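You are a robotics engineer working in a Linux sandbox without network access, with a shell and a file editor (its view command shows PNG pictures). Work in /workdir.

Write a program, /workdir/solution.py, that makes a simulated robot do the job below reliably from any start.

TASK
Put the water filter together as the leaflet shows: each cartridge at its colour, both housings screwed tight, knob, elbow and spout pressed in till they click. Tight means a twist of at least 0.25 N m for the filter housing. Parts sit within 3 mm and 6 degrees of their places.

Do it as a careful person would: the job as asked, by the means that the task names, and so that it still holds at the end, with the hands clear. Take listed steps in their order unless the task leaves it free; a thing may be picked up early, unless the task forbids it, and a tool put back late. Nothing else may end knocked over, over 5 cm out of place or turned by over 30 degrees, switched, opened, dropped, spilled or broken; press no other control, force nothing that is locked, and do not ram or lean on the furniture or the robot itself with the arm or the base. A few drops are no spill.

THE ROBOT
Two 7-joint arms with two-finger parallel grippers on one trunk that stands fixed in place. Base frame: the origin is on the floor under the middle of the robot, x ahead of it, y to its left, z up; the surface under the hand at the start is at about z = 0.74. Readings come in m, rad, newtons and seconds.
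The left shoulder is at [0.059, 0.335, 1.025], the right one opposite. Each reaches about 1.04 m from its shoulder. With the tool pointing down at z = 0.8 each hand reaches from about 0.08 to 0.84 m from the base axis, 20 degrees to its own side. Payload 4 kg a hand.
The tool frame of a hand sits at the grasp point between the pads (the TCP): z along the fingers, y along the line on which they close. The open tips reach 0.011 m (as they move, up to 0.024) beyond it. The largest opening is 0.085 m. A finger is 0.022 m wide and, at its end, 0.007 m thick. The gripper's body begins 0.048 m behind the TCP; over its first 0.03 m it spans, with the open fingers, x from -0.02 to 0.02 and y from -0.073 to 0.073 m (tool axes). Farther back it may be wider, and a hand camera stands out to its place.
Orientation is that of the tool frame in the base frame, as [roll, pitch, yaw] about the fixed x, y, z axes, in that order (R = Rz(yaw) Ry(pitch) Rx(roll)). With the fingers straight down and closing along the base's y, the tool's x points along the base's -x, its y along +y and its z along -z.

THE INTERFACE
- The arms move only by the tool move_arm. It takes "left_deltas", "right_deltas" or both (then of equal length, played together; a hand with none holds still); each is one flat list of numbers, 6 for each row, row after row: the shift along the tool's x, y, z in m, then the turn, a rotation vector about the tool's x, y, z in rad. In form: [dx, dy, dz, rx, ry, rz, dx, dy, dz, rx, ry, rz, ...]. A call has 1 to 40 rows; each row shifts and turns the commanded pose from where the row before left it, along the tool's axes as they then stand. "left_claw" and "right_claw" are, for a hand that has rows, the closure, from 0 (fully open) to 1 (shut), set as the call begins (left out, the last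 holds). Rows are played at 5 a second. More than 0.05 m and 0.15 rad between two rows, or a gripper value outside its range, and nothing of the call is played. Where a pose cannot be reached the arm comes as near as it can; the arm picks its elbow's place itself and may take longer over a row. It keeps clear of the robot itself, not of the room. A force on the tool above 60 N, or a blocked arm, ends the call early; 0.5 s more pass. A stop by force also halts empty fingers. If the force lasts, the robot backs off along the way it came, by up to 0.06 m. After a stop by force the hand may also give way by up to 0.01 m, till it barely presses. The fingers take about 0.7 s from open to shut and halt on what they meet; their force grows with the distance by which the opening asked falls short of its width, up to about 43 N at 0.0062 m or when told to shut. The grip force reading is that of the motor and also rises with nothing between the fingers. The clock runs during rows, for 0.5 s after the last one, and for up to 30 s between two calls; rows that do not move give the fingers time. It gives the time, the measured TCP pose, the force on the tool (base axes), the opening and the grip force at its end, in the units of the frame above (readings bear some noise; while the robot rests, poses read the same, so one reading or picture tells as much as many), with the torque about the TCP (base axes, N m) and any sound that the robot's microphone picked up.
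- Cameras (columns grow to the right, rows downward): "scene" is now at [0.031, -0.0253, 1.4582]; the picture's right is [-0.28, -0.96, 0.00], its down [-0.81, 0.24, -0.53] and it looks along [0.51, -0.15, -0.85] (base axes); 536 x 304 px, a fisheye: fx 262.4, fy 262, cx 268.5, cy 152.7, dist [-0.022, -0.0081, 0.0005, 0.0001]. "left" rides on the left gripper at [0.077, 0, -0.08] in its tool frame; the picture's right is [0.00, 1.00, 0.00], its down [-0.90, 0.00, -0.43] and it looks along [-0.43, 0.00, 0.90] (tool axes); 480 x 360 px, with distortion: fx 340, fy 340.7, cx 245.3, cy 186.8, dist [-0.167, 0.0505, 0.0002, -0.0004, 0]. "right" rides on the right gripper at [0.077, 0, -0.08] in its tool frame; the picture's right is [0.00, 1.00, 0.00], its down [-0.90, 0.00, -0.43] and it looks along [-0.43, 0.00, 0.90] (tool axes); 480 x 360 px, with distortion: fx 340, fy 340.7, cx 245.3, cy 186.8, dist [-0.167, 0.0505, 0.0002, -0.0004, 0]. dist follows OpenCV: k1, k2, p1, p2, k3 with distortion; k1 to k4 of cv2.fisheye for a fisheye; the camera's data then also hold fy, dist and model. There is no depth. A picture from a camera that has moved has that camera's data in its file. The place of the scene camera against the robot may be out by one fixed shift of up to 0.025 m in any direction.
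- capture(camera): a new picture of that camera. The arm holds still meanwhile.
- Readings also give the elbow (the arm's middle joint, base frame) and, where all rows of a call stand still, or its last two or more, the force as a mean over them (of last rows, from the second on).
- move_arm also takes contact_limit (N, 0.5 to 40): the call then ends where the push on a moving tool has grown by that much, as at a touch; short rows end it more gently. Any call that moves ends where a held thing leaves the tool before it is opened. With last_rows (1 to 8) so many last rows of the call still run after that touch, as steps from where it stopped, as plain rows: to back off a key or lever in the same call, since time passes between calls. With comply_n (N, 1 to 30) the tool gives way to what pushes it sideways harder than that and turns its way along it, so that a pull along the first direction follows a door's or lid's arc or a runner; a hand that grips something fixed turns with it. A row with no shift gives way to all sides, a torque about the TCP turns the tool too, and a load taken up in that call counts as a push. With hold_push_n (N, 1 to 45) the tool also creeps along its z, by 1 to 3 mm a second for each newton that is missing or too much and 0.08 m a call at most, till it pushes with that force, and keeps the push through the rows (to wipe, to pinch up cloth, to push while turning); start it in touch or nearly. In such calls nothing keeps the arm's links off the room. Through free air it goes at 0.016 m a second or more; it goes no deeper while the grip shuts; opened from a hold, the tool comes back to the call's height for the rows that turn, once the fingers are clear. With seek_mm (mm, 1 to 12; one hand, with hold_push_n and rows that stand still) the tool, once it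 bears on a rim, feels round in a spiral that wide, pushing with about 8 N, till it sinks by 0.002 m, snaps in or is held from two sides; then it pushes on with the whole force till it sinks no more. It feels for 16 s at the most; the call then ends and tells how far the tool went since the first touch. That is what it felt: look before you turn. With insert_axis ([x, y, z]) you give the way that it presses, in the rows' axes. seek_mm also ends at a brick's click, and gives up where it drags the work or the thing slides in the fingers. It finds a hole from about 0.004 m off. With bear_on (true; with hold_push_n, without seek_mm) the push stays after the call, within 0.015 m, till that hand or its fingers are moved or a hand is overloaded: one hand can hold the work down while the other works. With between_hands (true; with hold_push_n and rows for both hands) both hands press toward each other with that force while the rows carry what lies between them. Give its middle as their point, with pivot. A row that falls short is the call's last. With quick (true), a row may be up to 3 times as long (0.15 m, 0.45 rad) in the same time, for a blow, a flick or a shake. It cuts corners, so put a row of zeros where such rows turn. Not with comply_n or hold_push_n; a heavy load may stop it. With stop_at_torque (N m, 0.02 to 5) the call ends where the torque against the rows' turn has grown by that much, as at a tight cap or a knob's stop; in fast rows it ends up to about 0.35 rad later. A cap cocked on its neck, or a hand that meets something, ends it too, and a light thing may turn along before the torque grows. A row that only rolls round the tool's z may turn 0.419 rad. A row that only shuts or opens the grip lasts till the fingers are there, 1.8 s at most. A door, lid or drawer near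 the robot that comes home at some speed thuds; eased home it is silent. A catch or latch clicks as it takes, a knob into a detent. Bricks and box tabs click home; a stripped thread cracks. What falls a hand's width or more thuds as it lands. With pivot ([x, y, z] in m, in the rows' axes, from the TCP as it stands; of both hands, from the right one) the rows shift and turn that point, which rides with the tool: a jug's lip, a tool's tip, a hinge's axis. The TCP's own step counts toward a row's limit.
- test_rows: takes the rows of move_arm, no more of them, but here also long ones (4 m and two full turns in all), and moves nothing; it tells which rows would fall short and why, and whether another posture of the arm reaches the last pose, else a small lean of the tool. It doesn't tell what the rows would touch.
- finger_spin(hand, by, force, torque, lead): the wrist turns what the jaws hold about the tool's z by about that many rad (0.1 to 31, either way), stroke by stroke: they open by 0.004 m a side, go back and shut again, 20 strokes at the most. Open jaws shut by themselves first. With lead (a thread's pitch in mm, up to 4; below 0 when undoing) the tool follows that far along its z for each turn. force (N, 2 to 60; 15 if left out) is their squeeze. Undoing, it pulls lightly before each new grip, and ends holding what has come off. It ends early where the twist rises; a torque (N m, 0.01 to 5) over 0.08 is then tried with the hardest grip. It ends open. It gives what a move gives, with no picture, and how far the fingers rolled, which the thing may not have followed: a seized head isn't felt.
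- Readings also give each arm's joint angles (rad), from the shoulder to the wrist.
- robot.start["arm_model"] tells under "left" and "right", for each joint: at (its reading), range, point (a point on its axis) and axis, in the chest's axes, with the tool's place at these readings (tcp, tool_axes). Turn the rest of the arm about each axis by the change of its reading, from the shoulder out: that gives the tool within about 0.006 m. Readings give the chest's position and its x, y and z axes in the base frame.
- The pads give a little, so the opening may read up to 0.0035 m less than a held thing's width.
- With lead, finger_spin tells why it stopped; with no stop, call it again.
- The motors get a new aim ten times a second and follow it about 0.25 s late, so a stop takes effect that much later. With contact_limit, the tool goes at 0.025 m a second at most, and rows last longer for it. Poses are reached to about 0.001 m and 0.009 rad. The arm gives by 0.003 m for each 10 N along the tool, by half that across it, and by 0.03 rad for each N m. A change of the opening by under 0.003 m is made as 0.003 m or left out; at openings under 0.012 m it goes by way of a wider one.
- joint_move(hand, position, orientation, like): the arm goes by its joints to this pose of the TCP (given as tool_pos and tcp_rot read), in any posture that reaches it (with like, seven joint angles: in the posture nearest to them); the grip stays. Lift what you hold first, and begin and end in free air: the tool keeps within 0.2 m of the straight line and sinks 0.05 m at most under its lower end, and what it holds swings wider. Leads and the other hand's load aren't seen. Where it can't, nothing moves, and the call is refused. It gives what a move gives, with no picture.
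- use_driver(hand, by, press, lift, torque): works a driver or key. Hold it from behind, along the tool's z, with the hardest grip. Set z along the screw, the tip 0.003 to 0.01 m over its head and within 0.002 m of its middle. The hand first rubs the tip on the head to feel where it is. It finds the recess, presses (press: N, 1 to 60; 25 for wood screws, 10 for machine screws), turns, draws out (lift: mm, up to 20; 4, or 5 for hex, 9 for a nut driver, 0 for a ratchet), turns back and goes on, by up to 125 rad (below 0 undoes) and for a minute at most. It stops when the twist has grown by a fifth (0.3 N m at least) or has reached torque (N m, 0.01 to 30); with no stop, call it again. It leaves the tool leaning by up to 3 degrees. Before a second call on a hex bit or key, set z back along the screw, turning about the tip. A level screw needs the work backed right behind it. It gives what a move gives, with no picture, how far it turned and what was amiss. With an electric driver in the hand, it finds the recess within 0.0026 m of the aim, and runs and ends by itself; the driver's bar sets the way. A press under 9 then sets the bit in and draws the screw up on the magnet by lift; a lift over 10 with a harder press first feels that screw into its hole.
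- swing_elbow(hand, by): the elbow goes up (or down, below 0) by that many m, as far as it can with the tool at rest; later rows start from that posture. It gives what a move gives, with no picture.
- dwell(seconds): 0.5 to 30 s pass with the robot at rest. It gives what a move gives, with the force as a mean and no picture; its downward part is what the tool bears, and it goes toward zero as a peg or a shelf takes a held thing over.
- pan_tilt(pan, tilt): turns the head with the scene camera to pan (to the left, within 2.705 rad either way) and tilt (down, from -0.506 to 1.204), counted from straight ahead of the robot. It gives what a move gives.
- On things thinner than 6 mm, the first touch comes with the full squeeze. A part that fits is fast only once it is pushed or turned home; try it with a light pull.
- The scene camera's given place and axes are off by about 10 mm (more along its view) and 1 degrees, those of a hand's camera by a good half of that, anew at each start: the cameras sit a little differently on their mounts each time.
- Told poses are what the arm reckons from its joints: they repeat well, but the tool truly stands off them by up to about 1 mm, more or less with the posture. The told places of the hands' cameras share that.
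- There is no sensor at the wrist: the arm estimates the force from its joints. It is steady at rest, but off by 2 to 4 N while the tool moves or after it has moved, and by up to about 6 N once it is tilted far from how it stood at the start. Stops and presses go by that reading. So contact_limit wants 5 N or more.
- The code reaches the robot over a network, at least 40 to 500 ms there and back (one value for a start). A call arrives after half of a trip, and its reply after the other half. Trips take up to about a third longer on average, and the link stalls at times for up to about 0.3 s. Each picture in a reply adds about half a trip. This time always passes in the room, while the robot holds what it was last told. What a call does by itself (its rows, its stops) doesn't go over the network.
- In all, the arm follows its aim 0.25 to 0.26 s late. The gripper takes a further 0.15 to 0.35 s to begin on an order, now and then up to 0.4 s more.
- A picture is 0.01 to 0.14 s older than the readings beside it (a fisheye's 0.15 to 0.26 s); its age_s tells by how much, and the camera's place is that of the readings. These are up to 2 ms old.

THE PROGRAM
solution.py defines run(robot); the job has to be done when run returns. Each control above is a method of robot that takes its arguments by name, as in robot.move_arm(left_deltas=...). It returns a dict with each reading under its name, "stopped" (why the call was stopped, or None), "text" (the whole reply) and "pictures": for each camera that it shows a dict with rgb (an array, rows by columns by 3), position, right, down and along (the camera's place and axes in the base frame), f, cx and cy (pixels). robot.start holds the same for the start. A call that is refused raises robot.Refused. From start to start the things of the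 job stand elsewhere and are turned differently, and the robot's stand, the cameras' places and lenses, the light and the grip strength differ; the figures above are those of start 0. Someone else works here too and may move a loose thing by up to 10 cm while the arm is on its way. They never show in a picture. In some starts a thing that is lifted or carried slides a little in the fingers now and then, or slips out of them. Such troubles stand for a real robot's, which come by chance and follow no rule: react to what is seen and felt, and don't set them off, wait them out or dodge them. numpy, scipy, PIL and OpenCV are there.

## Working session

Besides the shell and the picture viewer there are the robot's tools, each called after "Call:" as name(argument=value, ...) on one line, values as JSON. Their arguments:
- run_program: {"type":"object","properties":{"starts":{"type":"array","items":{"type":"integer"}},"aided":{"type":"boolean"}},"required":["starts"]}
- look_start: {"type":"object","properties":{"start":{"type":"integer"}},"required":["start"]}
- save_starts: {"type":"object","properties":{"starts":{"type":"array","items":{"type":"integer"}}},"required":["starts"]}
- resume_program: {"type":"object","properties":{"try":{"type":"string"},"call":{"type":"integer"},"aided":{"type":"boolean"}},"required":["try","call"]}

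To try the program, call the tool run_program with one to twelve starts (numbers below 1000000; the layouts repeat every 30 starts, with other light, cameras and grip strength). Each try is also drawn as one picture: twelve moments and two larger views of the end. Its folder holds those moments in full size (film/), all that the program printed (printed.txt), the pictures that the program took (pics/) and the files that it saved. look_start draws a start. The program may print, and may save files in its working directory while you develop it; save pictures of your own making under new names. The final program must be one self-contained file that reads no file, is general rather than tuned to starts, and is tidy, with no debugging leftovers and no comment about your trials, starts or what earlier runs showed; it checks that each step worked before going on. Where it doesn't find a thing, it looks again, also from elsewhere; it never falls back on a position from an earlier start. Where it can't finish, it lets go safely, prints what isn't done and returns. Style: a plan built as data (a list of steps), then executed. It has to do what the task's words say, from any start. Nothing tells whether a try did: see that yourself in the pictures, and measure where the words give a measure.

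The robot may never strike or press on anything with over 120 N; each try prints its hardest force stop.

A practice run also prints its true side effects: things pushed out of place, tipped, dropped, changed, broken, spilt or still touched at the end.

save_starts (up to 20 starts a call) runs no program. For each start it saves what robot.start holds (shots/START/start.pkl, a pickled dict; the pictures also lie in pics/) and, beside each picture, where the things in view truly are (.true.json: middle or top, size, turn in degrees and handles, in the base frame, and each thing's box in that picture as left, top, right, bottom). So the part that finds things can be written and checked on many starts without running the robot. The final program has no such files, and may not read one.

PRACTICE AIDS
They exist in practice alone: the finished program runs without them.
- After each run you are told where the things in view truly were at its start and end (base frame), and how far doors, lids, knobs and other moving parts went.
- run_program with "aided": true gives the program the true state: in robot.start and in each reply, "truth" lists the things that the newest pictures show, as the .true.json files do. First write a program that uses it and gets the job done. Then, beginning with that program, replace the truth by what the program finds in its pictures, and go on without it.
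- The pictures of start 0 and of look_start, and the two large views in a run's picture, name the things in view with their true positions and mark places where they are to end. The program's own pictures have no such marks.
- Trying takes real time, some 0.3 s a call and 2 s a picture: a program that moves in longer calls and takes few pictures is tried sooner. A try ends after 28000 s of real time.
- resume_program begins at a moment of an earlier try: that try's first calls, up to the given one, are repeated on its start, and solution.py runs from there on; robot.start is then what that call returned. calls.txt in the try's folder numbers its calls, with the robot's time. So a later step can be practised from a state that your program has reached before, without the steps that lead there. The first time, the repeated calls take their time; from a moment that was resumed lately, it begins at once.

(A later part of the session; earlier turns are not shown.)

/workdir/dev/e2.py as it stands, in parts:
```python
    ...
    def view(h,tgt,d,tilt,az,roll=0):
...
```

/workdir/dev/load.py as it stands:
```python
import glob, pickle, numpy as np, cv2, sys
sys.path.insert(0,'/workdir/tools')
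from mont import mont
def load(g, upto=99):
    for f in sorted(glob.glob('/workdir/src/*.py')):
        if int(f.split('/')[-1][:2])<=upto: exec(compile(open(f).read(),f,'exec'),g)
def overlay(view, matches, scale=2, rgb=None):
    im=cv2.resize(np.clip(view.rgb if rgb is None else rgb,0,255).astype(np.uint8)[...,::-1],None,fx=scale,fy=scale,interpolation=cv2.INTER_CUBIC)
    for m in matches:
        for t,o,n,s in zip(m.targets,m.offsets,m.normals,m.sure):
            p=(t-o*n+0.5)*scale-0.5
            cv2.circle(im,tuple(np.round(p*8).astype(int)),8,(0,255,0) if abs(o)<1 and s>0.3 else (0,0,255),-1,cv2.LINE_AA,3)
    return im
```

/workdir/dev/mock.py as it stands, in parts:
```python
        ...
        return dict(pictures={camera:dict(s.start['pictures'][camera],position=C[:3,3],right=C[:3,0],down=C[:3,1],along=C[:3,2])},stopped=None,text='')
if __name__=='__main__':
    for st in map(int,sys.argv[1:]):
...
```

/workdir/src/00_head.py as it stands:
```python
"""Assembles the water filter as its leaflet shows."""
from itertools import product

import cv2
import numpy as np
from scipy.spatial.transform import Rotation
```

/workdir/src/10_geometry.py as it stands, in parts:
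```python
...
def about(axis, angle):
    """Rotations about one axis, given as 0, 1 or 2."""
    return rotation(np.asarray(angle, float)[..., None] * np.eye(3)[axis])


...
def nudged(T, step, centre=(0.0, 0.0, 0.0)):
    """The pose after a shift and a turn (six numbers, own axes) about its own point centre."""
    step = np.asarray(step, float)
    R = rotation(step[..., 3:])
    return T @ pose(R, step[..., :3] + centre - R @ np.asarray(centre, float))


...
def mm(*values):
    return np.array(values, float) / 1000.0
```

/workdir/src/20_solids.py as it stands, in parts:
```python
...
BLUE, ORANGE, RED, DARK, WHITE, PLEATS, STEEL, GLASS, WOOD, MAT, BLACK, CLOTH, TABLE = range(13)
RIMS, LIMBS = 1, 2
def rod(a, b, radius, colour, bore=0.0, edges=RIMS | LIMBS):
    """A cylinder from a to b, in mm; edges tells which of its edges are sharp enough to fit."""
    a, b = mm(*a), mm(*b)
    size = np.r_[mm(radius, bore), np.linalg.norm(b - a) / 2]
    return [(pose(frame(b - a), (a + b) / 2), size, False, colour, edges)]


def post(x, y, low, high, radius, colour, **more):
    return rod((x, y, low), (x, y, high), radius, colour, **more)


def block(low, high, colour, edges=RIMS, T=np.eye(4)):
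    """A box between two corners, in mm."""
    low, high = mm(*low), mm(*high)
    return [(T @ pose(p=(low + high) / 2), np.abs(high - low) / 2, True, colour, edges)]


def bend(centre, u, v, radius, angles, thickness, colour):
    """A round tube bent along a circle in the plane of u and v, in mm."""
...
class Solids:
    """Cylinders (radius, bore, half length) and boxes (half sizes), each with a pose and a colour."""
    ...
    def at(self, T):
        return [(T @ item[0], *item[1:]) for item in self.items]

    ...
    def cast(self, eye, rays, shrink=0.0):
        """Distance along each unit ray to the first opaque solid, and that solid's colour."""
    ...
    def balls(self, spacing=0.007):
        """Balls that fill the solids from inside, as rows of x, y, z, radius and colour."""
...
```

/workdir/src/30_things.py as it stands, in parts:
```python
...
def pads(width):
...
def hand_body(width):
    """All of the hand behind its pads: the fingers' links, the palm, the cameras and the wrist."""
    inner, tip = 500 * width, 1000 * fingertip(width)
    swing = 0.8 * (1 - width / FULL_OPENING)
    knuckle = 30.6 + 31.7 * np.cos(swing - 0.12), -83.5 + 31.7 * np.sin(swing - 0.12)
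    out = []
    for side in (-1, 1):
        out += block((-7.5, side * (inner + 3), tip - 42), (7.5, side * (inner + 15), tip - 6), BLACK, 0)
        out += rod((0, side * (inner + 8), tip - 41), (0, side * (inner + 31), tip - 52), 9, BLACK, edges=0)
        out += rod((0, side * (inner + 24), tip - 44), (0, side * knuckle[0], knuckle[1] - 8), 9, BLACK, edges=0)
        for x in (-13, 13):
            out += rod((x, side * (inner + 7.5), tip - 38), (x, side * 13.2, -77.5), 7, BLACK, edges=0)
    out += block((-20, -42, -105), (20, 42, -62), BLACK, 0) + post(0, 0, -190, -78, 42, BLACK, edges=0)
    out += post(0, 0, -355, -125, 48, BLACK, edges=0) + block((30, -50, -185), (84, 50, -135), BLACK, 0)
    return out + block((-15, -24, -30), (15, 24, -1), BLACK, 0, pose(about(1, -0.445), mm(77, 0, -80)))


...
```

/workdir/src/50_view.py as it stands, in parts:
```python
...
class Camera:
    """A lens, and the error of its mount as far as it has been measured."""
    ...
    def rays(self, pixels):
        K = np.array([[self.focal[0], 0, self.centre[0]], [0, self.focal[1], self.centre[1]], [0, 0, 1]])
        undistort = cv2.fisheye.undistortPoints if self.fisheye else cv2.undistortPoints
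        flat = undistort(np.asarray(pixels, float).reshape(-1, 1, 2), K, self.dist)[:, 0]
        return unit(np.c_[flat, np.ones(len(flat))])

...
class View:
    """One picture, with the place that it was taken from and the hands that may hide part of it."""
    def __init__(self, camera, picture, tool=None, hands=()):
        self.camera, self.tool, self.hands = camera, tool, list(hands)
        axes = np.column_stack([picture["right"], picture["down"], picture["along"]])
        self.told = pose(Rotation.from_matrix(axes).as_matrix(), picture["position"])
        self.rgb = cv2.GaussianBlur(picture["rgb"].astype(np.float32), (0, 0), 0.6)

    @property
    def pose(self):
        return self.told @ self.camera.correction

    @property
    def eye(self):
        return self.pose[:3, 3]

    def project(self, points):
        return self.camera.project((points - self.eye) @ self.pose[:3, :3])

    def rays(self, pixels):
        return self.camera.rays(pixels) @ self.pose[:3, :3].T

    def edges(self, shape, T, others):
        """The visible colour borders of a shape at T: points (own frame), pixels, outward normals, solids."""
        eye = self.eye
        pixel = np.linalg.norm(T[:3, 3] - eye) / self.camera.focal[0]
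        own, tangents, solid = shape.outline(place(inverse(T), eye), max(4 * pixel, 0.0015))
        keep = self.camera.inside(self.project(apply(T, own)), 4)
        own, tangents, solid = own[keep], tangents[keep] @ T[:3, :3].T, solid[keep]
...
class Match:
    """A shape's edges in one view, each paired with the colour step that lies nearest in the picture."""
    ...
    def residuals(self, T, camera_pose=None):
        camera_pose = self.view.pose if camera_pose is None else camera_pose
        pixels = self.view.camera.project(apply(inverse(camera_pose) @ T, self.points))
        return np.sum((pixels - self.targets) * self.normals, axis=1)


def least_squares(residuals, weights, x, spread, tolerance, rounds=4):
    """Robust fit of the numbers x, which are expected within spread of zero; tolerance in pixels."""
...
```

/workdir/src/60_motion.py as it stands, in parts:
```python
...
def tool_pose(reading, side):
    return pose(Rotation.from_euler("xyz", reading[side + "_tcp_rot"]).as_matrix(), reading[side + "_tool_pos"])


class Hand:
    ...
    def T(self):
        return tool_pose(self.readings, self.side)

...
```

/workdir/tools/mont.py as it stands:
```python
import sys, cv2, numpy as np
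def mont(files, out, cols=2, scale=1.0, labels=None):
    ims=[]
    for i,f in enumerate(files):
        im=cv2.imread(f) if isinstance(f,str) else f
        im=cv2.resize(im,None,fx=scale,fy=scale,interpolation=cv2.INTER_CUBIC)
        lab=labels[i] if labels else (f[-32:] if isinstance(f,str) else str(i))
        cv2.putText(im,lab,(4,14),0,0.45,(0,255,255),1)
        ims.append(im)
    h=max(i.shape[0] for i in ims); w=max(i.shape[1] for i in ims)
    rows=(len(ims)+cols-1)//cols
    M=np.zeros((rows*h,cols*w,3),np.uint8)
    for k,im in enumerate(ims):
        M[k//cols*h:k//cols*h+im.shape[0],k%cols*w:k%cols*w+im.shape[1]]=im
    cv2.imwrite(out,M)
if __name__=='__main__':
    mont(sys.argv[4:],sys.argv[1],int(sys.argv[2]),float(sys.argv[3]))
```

View /workdir/v/a.png

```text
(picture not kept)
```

```bash
cd /workdir; cat > dev/handchk.py <<'E'
from load import *
load(globals(),60)
d=pickle.load(open('/workdir/data/3.pkl','rb'))
ims=[]
for s in d['shots']:
    if s['tag']!='hand': continue
    cam=Camera(s['pic']); v=View(cam,s['pic']); T=tool_pose(s['readings'],'left'); w=s['readings']['left_gripper_width']
    S=Solids(Solids(pads(w)+hand_body(w)).at(T))
    yy,xx=np.mgrid[:360,:480]; dep,_=S.cast(v.eye,v.rays(np.c_[xx.ravel(),yy.ravel()]))
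    m=np.isfinite(dep).reshape(360,480).astype(np.uint8)
    im=cv2.convertScaleAbs(s['pic']['rgb'][...,::-1].copy(),alpha=1.5); cs,_=cv2.findContours(m,cv2.RETR_LIST,cv2.CHAIN_APPROX_NONE); cv2.drawContours(im,cs,-1,(0,255,0),1); ims.append(im)
mont(ims,'/workdir/v/a.png',3,1.25)
E
cd dev && python3 handchk.py
```

```text
(no output)
```

View /workdir/v/a.png

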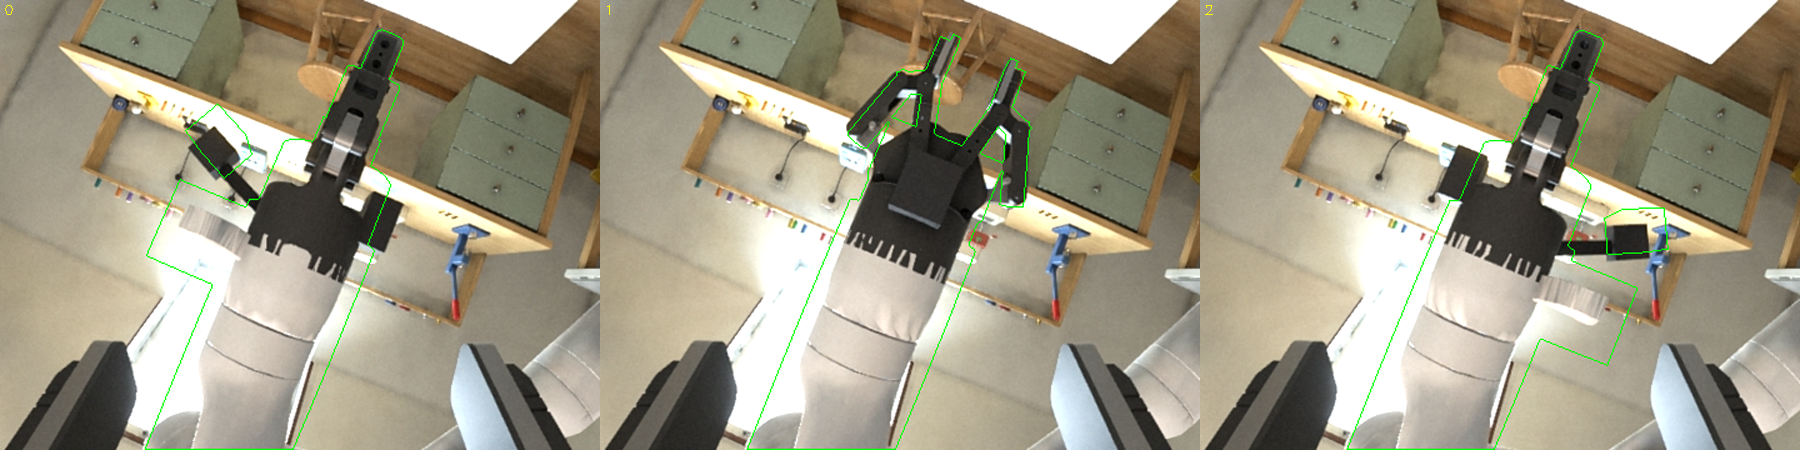

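```bash
cd /workdir; python3 - <<'E'
import re
p='src/30_things.py'; s=open(p).read()
s=s.replace("""    out += post(0, 0, -355, -125, 48, BLACK, edges=0) + block((30, -50, -185), (84, 50, -135), BLACK, 0)
    return out + block((-15, -24, -30), (15, 24, -1), BLACK, 0, pose(about(1, -0.445), mm(77, 0, -80)))""",
"""    out += post(0, 0, -355, -125, 48, BLACK, edges=0) + block((30, -48, -172), (82, 48, -140), BLACK, 0)
    out += block((-55, -20, -130), (-33, 20, -92), BLACK, 0) + rod((35, 0, -125), (78, 0, -102), 9, BLACK, edges=0)
    return out + block((-14, -21, -34), (14, 21, -3), BLACK, 0, pose(about(1, -0.445), mm(77, 0, -80)))""")
open(p,'w').write(s)
E
cat > src/35_kinds.py <<'E'
# ---------------------------------------------------------------- the things (mm, z = 0 at each one's foot)

class Kind:
    """The shape of a thing; a round one looks the same however it is turned about its own z."""

    def __init__(self, name, solids, tints, round=True):
        self.name, self.shape, self.round = name, Solids(solids), round
        self.balls = self.shape.balls()
        corners = self.shape.T[:, :3, 3] - self.shape.extent, self.shape.T[:, :3, 3] + self.shape.extent
        self.middle = (corners[0].min(axis=0) + corners[1].max(axis=0)) / 2
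        self.probes = self.balls[np.isin(self.balls[:, 4], tints)]


BOSSES = {"pleated": (-45, 12), "resin": (45, 12)}
INLET, OUTLET, VALVE = (-105, 12), (105, 20), (105, -28)
DECK, BOARD_TOP = 44, 12

BASE = Kind("filter base",
            block((-125, -50, BOARD_TOP), (125, 50, DECK), WHITE, 0)
            + block((19, -43, DECK - 14), (71, -25, DECK + 0.2), ORANGE)
            + [item for x, y in BOSSES.values() for item in post(x, y, DECK, 56, 21, DARK)
               + post(x, y, 56, 76, 4.75, DARK, edges=LIMBS)]
            + post(*INLET, DECK, 60, 10.8, BLUE) + post(*OUTLET, DECK, 60, 11, STEEL)
            + post(*VALVE, DECK, 50, 9, STEEL) + post(*VALVE, 50, 63, 3.5, STEEL, edges=LIMBS),
            (DARK, BLUE, ORANGE), round=False)
BOARD = Kind("parts board",
             block((-300, -160, 0), (300, 120, 11), WOOD, 0) + block((-300, -160, 11), (300, 120, 11.5), MAT)
             + block((176.7, -128.3, 11), (203.3, -101.7, 28), WOOD) + block((171.7, -48.3, 11), (198.3, -21.7, 28), WOOD)
             + block((-283.4, -115.8, 11), (-226.6, -104.2, 19), WOOD) + block((-198.4, -115.8, 11), (-141.6, -104.2, 19), WOOD),
             (), round=False)
SEAL = Kind("sealing ring", post(0, 0, 0, 4, 25.75, RED, bore=21.6), (RED,))
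PLEATED = Kind("pleated cartridge",
               post(0, 0, 0, 76, 16.8, PLEATS, edges=LIMBS) + post(0, 0, 76, 82, 17, WHITE)
               + post(0, 0, 82, 92, 4.7, WHITE), (PLEATS, WHITE))
RESIN = Kind("resin cartridge", post(0, 0, 0, 82, 16.7, ORANGE) + post(0, 0, 82, 92, 4.7, ORANGE), (ORANGE,))
CENTRER = Kind("centring ring", post(0, 0, 0, 8, 20.8, DARK, bore=5.5), (DARK,))
HOUSING = Kind("filter housing",
               post(0, 0, 0, 24, 26.2, BLUE, bore=22) + post(0, 0, 24, 112, 24.4, GLASS), (BLUE,))
KNOB = Kind("valve knob", post(0, 0, 0, 20, 12.6, BLUE), (BLUE,))
ELBOW = Kind("inlet elbow",
             post(0, 0, 0, 14, 4.8, BLUE) + post(0, 0, 14, 28.5, 8.75, BLUE) + post(0, 0, 28.5, 44, 7.1, BLUE)
             + rod((0, 0, 36), (-24.5, 0, 36), 4.9, BLUE), (BLUE,), round=False)
SPOUT = Kind("swan neck spout",
             post(0, 0, 0, 14, 4.8, STEEL) + post(0, 0, 14, 26, 9, STEEL) + post(0, 0, 26, 100, 4.2, STEEL, edges=LIMBS)
             + bend((24, 0, 100), (-1, 0, 0), (0, 0, 1), 24, (np.arange(8) + 0.5) * np.pi / 8, 8.4, STEEL)
             + post(48, 0, 85, 100, 4.2, STEEL), (STEEL,), round=False)


E
cat > dev/cal0.py <<'E'
# truth-initialised calibration, for statistics only
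from load import *
load(globals(),60)
from multiprocessing import Pool
def getviews(k,tags=('wide','side','close','park')):
    d=pickle.load(open(f'/workdir/data/{k}.pkl','rb')); cams={}; V=[]
    for s in d['shots']:
        if s['tag'] not in tags: continue
        h=s['side']; cams.setdefault(h,Camera(s['pic'])); T=tool_pose(s['readings'],h); w=s['readings'][h+'_gripper_width']
        v=View(cams[h],s['pic'],T,Solids(pads(w)+hand_body(w)).at(T)); v.tag=s['tag']; v.side=h; v.w=w; V.append(v)
    truth={}
    for s in d['shots']:
        for t in s['truth'] or []: truth[(t['name'],tuple(np.round(t['centre'],2)))]=t
    tr=[]
    for t in truth.values():
        if not any(t['name']==u['name'] and np.linalg.norm(np.subtract(t['centre'],u['centre']))<.01 for u in tr): tr.append(t)
    return d,cams,V,tr
def one(k):
    d,cams,V,tr=getviews(k); S=d['S']; sh=Solids(BASE.shape.items+BOARD.shape.items); out={}
    for h,cam in cams.items():
        x=np.zeros(10); vs=[v for v in V if v.side==h]
        for reach in (16,14,12,10,8,6,4,3,2,2):
            cam.correction=nudged(np.eye(4),x[:6]); So=lambda x:nudged(S,[*x[6:9],0,0,x[9]])
            ms=[Match(v,sh,So(x),[],reach) for v in vs]
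            res=lambda x:np.concatenate([m.residuals(So(x),nudged(m.view.told,x[:6])) for m in ms])
            W=np.concatenate([m.weights for m in ms])
            x=least_squares(res,W,x,[.006]*3+[.01]*3+[.001]*3+[.002],reach*.5)
        out[h]=x; r=res(x); print(k,h,np.round(x*1000,1),round(np.sum(W*(np.abs(r)<.8))/W.sum(),2),flush=True)
    return out
if __name__=='__main__':
    pickle.dump(Pool(2).map(one,range(30)),open('/workdir/dev/cal0.pkl','wb'))
E
cd dev; export OMP_NUM_THREADS=1 OPENBLAS_NUM_THREADS=1; time python3 cal0.py | sort -n | cut -c1-110
```

```text
0 left [ -0.3   2.3   1.5 -14.6   8.   -2.3   0.2  -0.7  -0.6  -0.9] 0.8
0 right [  1.8   1.8   3.   -6.8   3.1 -14.7  -0.7   0.4  -0.1   0.1] 0.9
1 left [-8.2  0.6  4.4 -5.5  9.5  3.7 -0.3 -0.2  0.5 -1.1] 0.87
1 right [-0.8  0.7  5.3 -2.9 -0.8 -6.5  1.   0.8 -0.3  0.8] 0.82
2 left [ -3.1   4.4  -1.7 -12.3  -1.4 -11.6   0.   -0.4  -0.1   0.9] 0.88
2 right [ -2.  -10.8  -8.9   5.2   9.3  -6.3  -0.9  -1.2  -1.    0. ] 0.81
3 left [  5.5 -11.6   3.8  -5.5   4.4  -7.    0.3   0.4  -0.5  -0.7] 0.85
3 right [ 3.9 -5.3  8.7 -4.8 -2.8 -2.2  0.2 -0.1 -0.6 -0.9] 0.84
4 left [-0.3  5.7 -1.3  2.5 -5.4 -2.6 -1.3  0.1 -0.2 -1.2] 0.87
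4 right [ 5.4 -3.8  3.9  2.9 -5.7 -1.3 -0.2  0.3  0.1 -1. ] 0.8
5 left [-3.9 -3.7  7.8  8.4  3.1  7.2 -0.1  0.3 -0.3  0.7] 0.88
5 right [ 3.8  1.7  1.4  0.3 10.8  7.8  0.1  1.2 -0.1 -0.1] 0.8
6 left [ 0.4 -0.9  7.5 -1.9  4.5 -5.  -0.1  0.3  0.4 -0.6] 0.85
6 right [-0.6 -0.4 -6.6  2.   6.8 -0.7  0.6 -0.5  0.2 -0.6] 0.83
7 left [-1.5  4.7  2.4 -2.4 12.3 -5.1  0.1 -0.6 -0.3 -0.3] 0.86
7 right [ 0.5 -5.4  6.5 10.9  4.2 10.5  0.8  0.5  0.2 -0.5] 0.87
8 left [ 3.6  1.1 -7.  -0.5 -3.3 -2.  -0.2 -0.  -0.3  0.4] 0.79
8 right [ -3.5  -1.4 -10.    1.7  -1.5   2.2  -1.5   0.   -0.5   0.2] 0.83
9 left [ -4.3   1.1   1.    0.7  -7.2 -10.8  -1.    1.   -0.   -1.9] 0.77
9 right [-1.6 -5.9  4.7 -3.9  2.9  7.3 -1.3 -1.2 -0.4 -1.2] 0.85
10 left [  0.    5.4 -17.4  -1.6   1.7  -8.1   0.5   1.8   0.1  -0.8] 0.84
10 right [ 2.9  2.5  9.   4.   3.7 -2.3  0.3  1.  -0.5 -0. ] 0.84
11 left [ 5.6 -2.3  1.1 -2.2  2.2  4.5 -0.7 -0.5  0.7 -1.5] 0.85
11 right [ -4.   -4.9  12.3 -14.   -1.4   2.4  -0.1   0.   -0.6   1.4] 0.79
12 left [ 1.3 -0.4  3.5  4.5  1.9 -0.1 -0.3 -0.2 -0.3 -0.9] 0.86
12 right [ 2.1  3.1  8.2  1.9 -0.7 11.9 -1.7  0.8 -0.1 -0.1] 0.84
13 left [ 2.6  1.6 -0.6 -7.4  2.7 -2.   0.3 -0.2  0.8 -0.7] 0.84
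13 right [  2.3  -2.9  -3.1  -9.   -2.2 -10.2   0.6   1.5   0.2   1.7] 0.81
14 left [ 5.2 -3.2 -4.5 -5.8 -3.5  3.5  0.3 -0.3 -0.4  0.2] 0.86
14 right [-0.2  2.5  8.4 -4.1  6.2 -8.6  0.7  0.2  0.2 -0.6] 0.82
15 left [ -2.    7.9 -12.3   1.   -5.4   0.4   0.7  -0.4  -0.8  -0. ] 0.85
15 right [  1.8   0.7   2.4   4.3 -14.4   7.9   0.6  -0.4   0.4   0.3] 0.79
16 left [ 0.3 -2.8 11.  -5.5  9.8  5.1 -0.4 -0.4  0.1 -1.4] 0.85
16 right [-8.3  0.2 -0.2 18.7  2.2  8.1 -1.6 -0.   0.8 -1. ] 0.86
17 left [-1.  -4.7  0.5 -4.9  6.4 -2.4  0.3 -0.8  0.2 -0.7] 0.87
17 right [-3.3  3.6 11.4 -4.5  4.3  6.6  1.3 -0.6 -0.3  1.2] 0.81
18 left [  2.1  -7.2  -8.4  -2.3   5.4 -10.5   1.   -1.    0.5   1.8] 0.87
18 right [  3.6  -6.    5.9  -1.6  -7.4 -10.3  -0.7  -0.1  -0.3  -1.1] 0.81
19 left [-1.7 -1.9 -5.6 -5.9 -7.7 -0.   0.3  0.3 -0.3 -0.5] 0.85
19 right [-2.2  1.1 -1.8  4.2 11.5 -3.   0.4 -0.2  0.3 -1.5] 0.86
20 left [ 0.   8.2 -0.9 -9.4 -3.1  9.  -0.6  0.4 -0.5  0. ] 0.87
20 right [ 2.7 -4.   5.6 -6.2 -2.7 -3.3 -0.2 -1.4 -1.1  0.2] 0.84
21 left [ 3.3 -6.   0.8 -1.9 -2.3 -5.   0.6 -0.3 -0.1  1.1] 0.85
21 right [-1.7 -1.6  2.9 -9.2 10.1  3.  -0.6  0.3 -0.6 -0.7] 0.81
22 left [ 0.2  1.6  1.7 14.8  3.4  7.7  0.8 -0.  -0.1  0.3] 0.86
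22 right [ -9.3   2.7 -10.4  -1.4   0.4  -0.3   0.4   0.   -0.5  -0.5] 0.79
23 left [ -5.1  -5.6  -2.2  -0.1 -11.1  11.8   0.3   0.5   0.1  -1. ] 0.83
23 right [-0.8  2.7  7.3 -2.3  6.2  2.2  0.1 -0.7  0.   0.2] 0.86
24 left [ 4.2  6.4 -1.6  5.3 -1.3 -7.6 -0.9  0.2 -0.2  0.4] 0.85
24 right [ 1.6  2.2  2.3 -6.6  5.1  4.7 -0.3  0.7 -0.6 -1.6] 0.82
25 left [ -0.4  -2.4   6.4 -15.8   4.5   1.6   0.1  -0.7  -0.1   0.8] 0.88
25 right [-0.6 -2.2 -3.6  4.1 -4.9  7.4  0.2  0.6 -0.2 -0.1] 0.82
26 left [-1.3 -0.4  9.9 -2.1  4.3  5.3  0.   0.4 -0.1  0.2] 0.86
26 right [-3.1  6.7  0.4  0.8 -6.1  8.5 -0.6 -0.7 -0.1 -1.6] 0.81
27 left [-1.  -2.3  3.8  5.6  6.4 -6.  -1.1 -0.  -0.5  2. ] 0.86
27 right [-9.5  5.8 -1.4  1.8 -1.5 10.3 -1.2 -0.4 -0.3  1.2] 0.8
28 left [ 0.1  4.6 -4.8 -3.6 -6.8  4.8  0.5 -0.8 -0.3 -0.3] 0.82
28 right [ -9.8  -0.8  -4.7 -27.2  12.3  -4.9   0.2  -0.3  -0.    0.3] 0.9
29 left [-2.3 -2.1 -1.1 -1.7  8.9 11.7  0.9 -1.   0.3  1.8] 0.86
29 right [ 1.  -2.8 -2.5 -7.7  8.2  1.3  1.   0.7  0.   0.9] 0.8
real	0m31.092s
user	0m57.309s
sys	0m0.742s
```

```bash
cd /workdir/dev; cat > /tmp/b.py <<'E'
import pickle,sys,numpy as np
sys.path.insert(0,'/workdir/tools'); from mont import mont
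ims=[];lab=[]
for k in range(30):
    d=pickle.load(open(f'/workdir/data/{k}.pkl','rb')); side='left' if d['S'][1,0]<0 else 'right'
    s=[s for s in d['shots'] if s['side']==side and s['tag']=='side'][k%2]; ims.append(s['pic']['rgb'][:290,:,::-1].copy()); lab.append(str(k))
mont(ims,'/workdir/v/a.png',6,0.66,lab)
E
python3 /tmp/b.py
```

```text
(no output)
```

View /workdir/v/a.png

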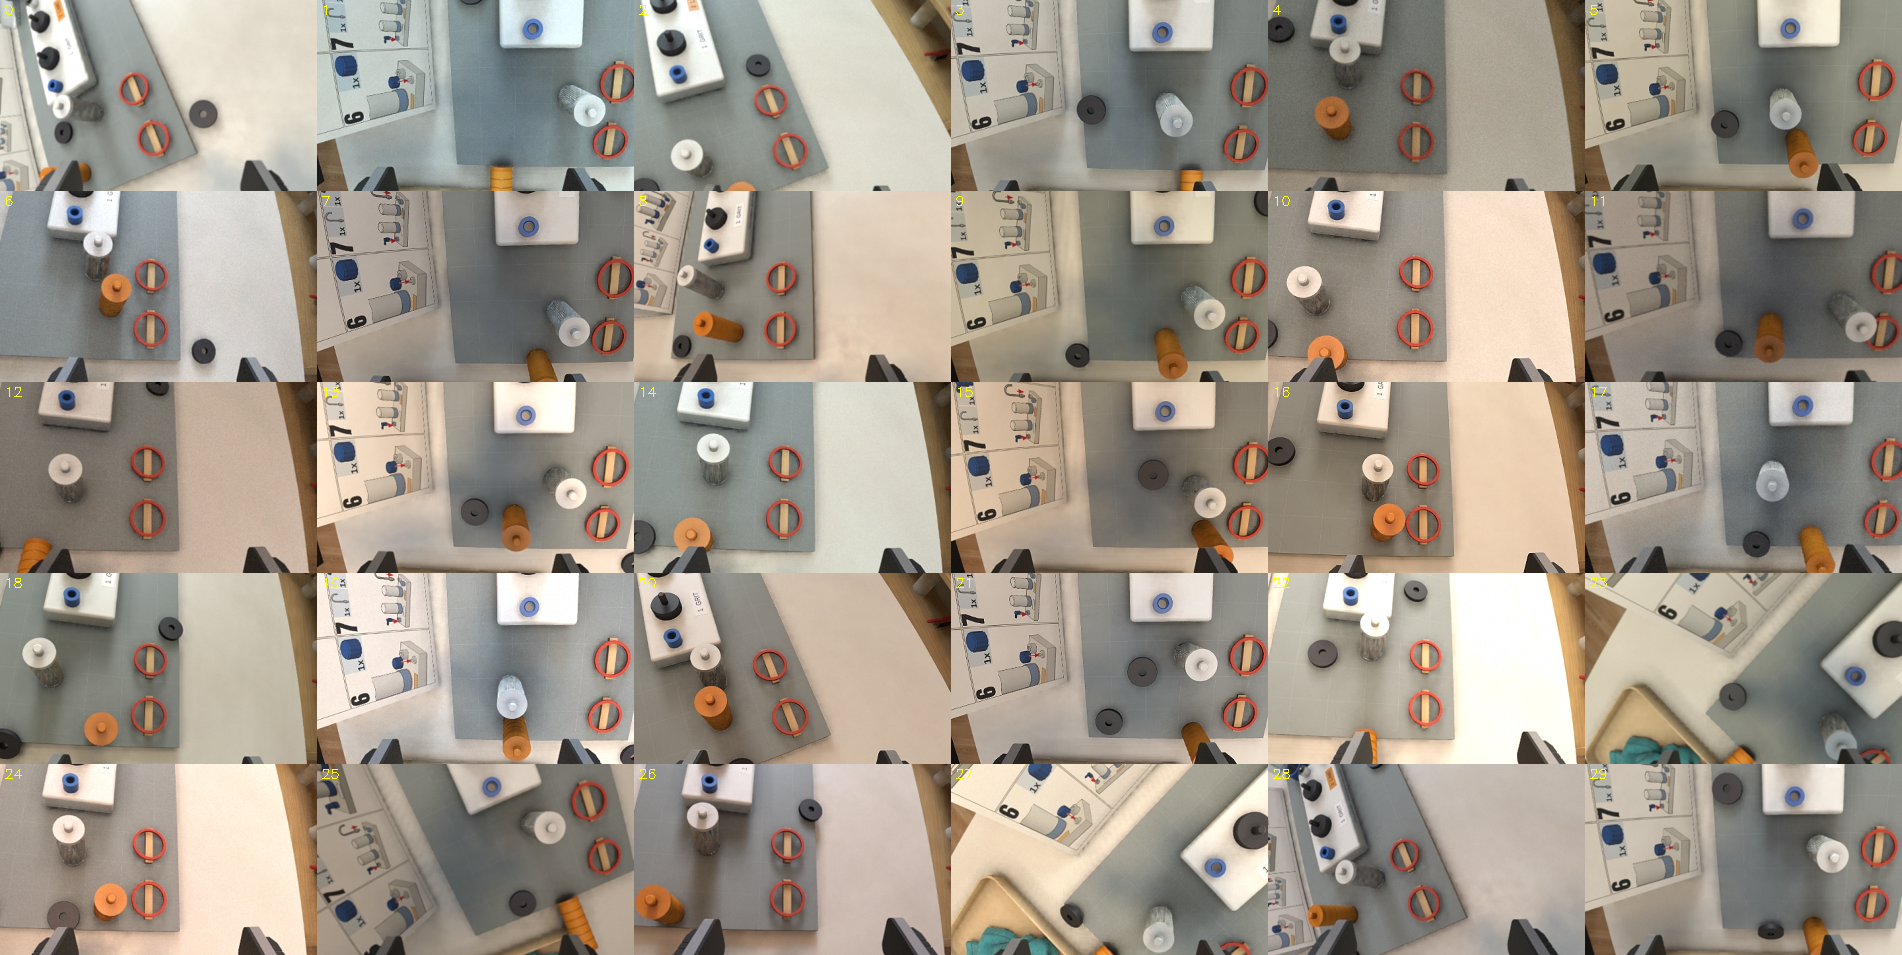

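```bash
cd /workdir; python3 - <<'E'
p='src/50_view.py'; s=open(p).read()
s=s.replace('''        self.rgb = cv2.GaussianBlur(picture["rgb"].astype(np.float32), (0, 0), 0.6)
''','''        self.rgb = cv2.GaussianBlur(picture["rgb"].astype(np.float32), (0, 0), 0.6)

    @cached_property
    def tints(self):
        """For each colour, where the picture has it."""
        grey = self.rgb.mean(axis=2)
        plain = np.ptp(self.rgb, axis=2) < 0.3 * grey + 5
        rgb = self.rgb / self.rgb[plain & (grey >= np.percentile(grey[plain], 70))].mean(axis=0)
        light = rgb.mean(axis=2)
        r, g, b = np.moveaxis(rgb / (3 * light[..., None] + 0.1), 2, 0)
        plain = (r - b < 0.09) & (b - r < 0.07)
        span = int(np.clip(0.03 * self.camera.focal[0] / (self.eye[2] - TABLE_HEIGHT), 15, 60)) | 1
        around = cv2.medianBlur(np.clip(160 * light[::4, ::4], 1, 255).astype(np.uint8), span) / 160
        contrast = light / cv2.resize(around, light.shape[::-1])
        grain = cv2.blur(np.abs(light - cv2.blur(light, (5, 5))), (7, 7)) / (light + 0.1)
        mottled = plain & ((grain > 1.2 * np.median(grain) + 0.012) | (np.abs(contrast - 1) > 0.2))
        ink = plain & (light < 0.93 * cv2.morphologyEx(light, cv2.MORPH_CLOSE, np.ones((7, 7))))
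        return {BLUE: (b - r > 0.09) & (b - g > 0.05), ORANGE: (r - b > 0.26) & (g - b > 0.085),
                RED: (r - g > 0.13) & (g - b < 0.085), CLOTH: (g - r > 0.13) & (b - g < 0.05),
                DARK: plain & (contrast < 0.83) & (light < 0.6), WHITE: plain & (contrast > 1.12) & (light > 0.7),
                PLEATS: mottled, STEEL: mottled, BLACK: ink}
''')
open(p,'w').write(s)
p='src/00_head.py'; s=open(p).read()
s=s.replace("from itertools","from functools import cached_property\nfrom itertools"); open(p,'w').write(s)
p='src/35_kinds.py'; s=open(p).read()
s=s.replace("BOSSES =","TABLE_HEIGHT = 0.74\nBOSSES ="); open(p,'w').write(s)
E
cat > dev/tint.py <<'E'
from cal0 import *
ims=[];lab=[]
for a in sys.argv[1:]:
    k,i=map(int,a.split(':')); d,cams,V,tr=getviews(k); v=V[i]; t=v.tints
    im=np.zeros((360,480,3),np.uint8)
    for c,col in((PLEATS,(0,90,0)),(DARK,(160,0,160)),(WHITE,(255,255,255)),(BLUE,(255,80,0)),(ORANGE,(0,160,255)),(RED,(0,0,255)),(CLOTH,(160,160,0))): im[t[c]]=col
    ims+=[v.rgb[...,::-1].astype(np.uint8).copy(),im]; lab+=[a,'']
mont(ims,'/workdir/v/a.png',6,.66,lab)
E
cd dev; python3 tint.py 15:13 15:3 15:7 22:12 22:0 22:6 11:13 11:4 11:7 0:4 0:6 0:12 24:13 24:1 24:9
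```

```text
(no output)
```

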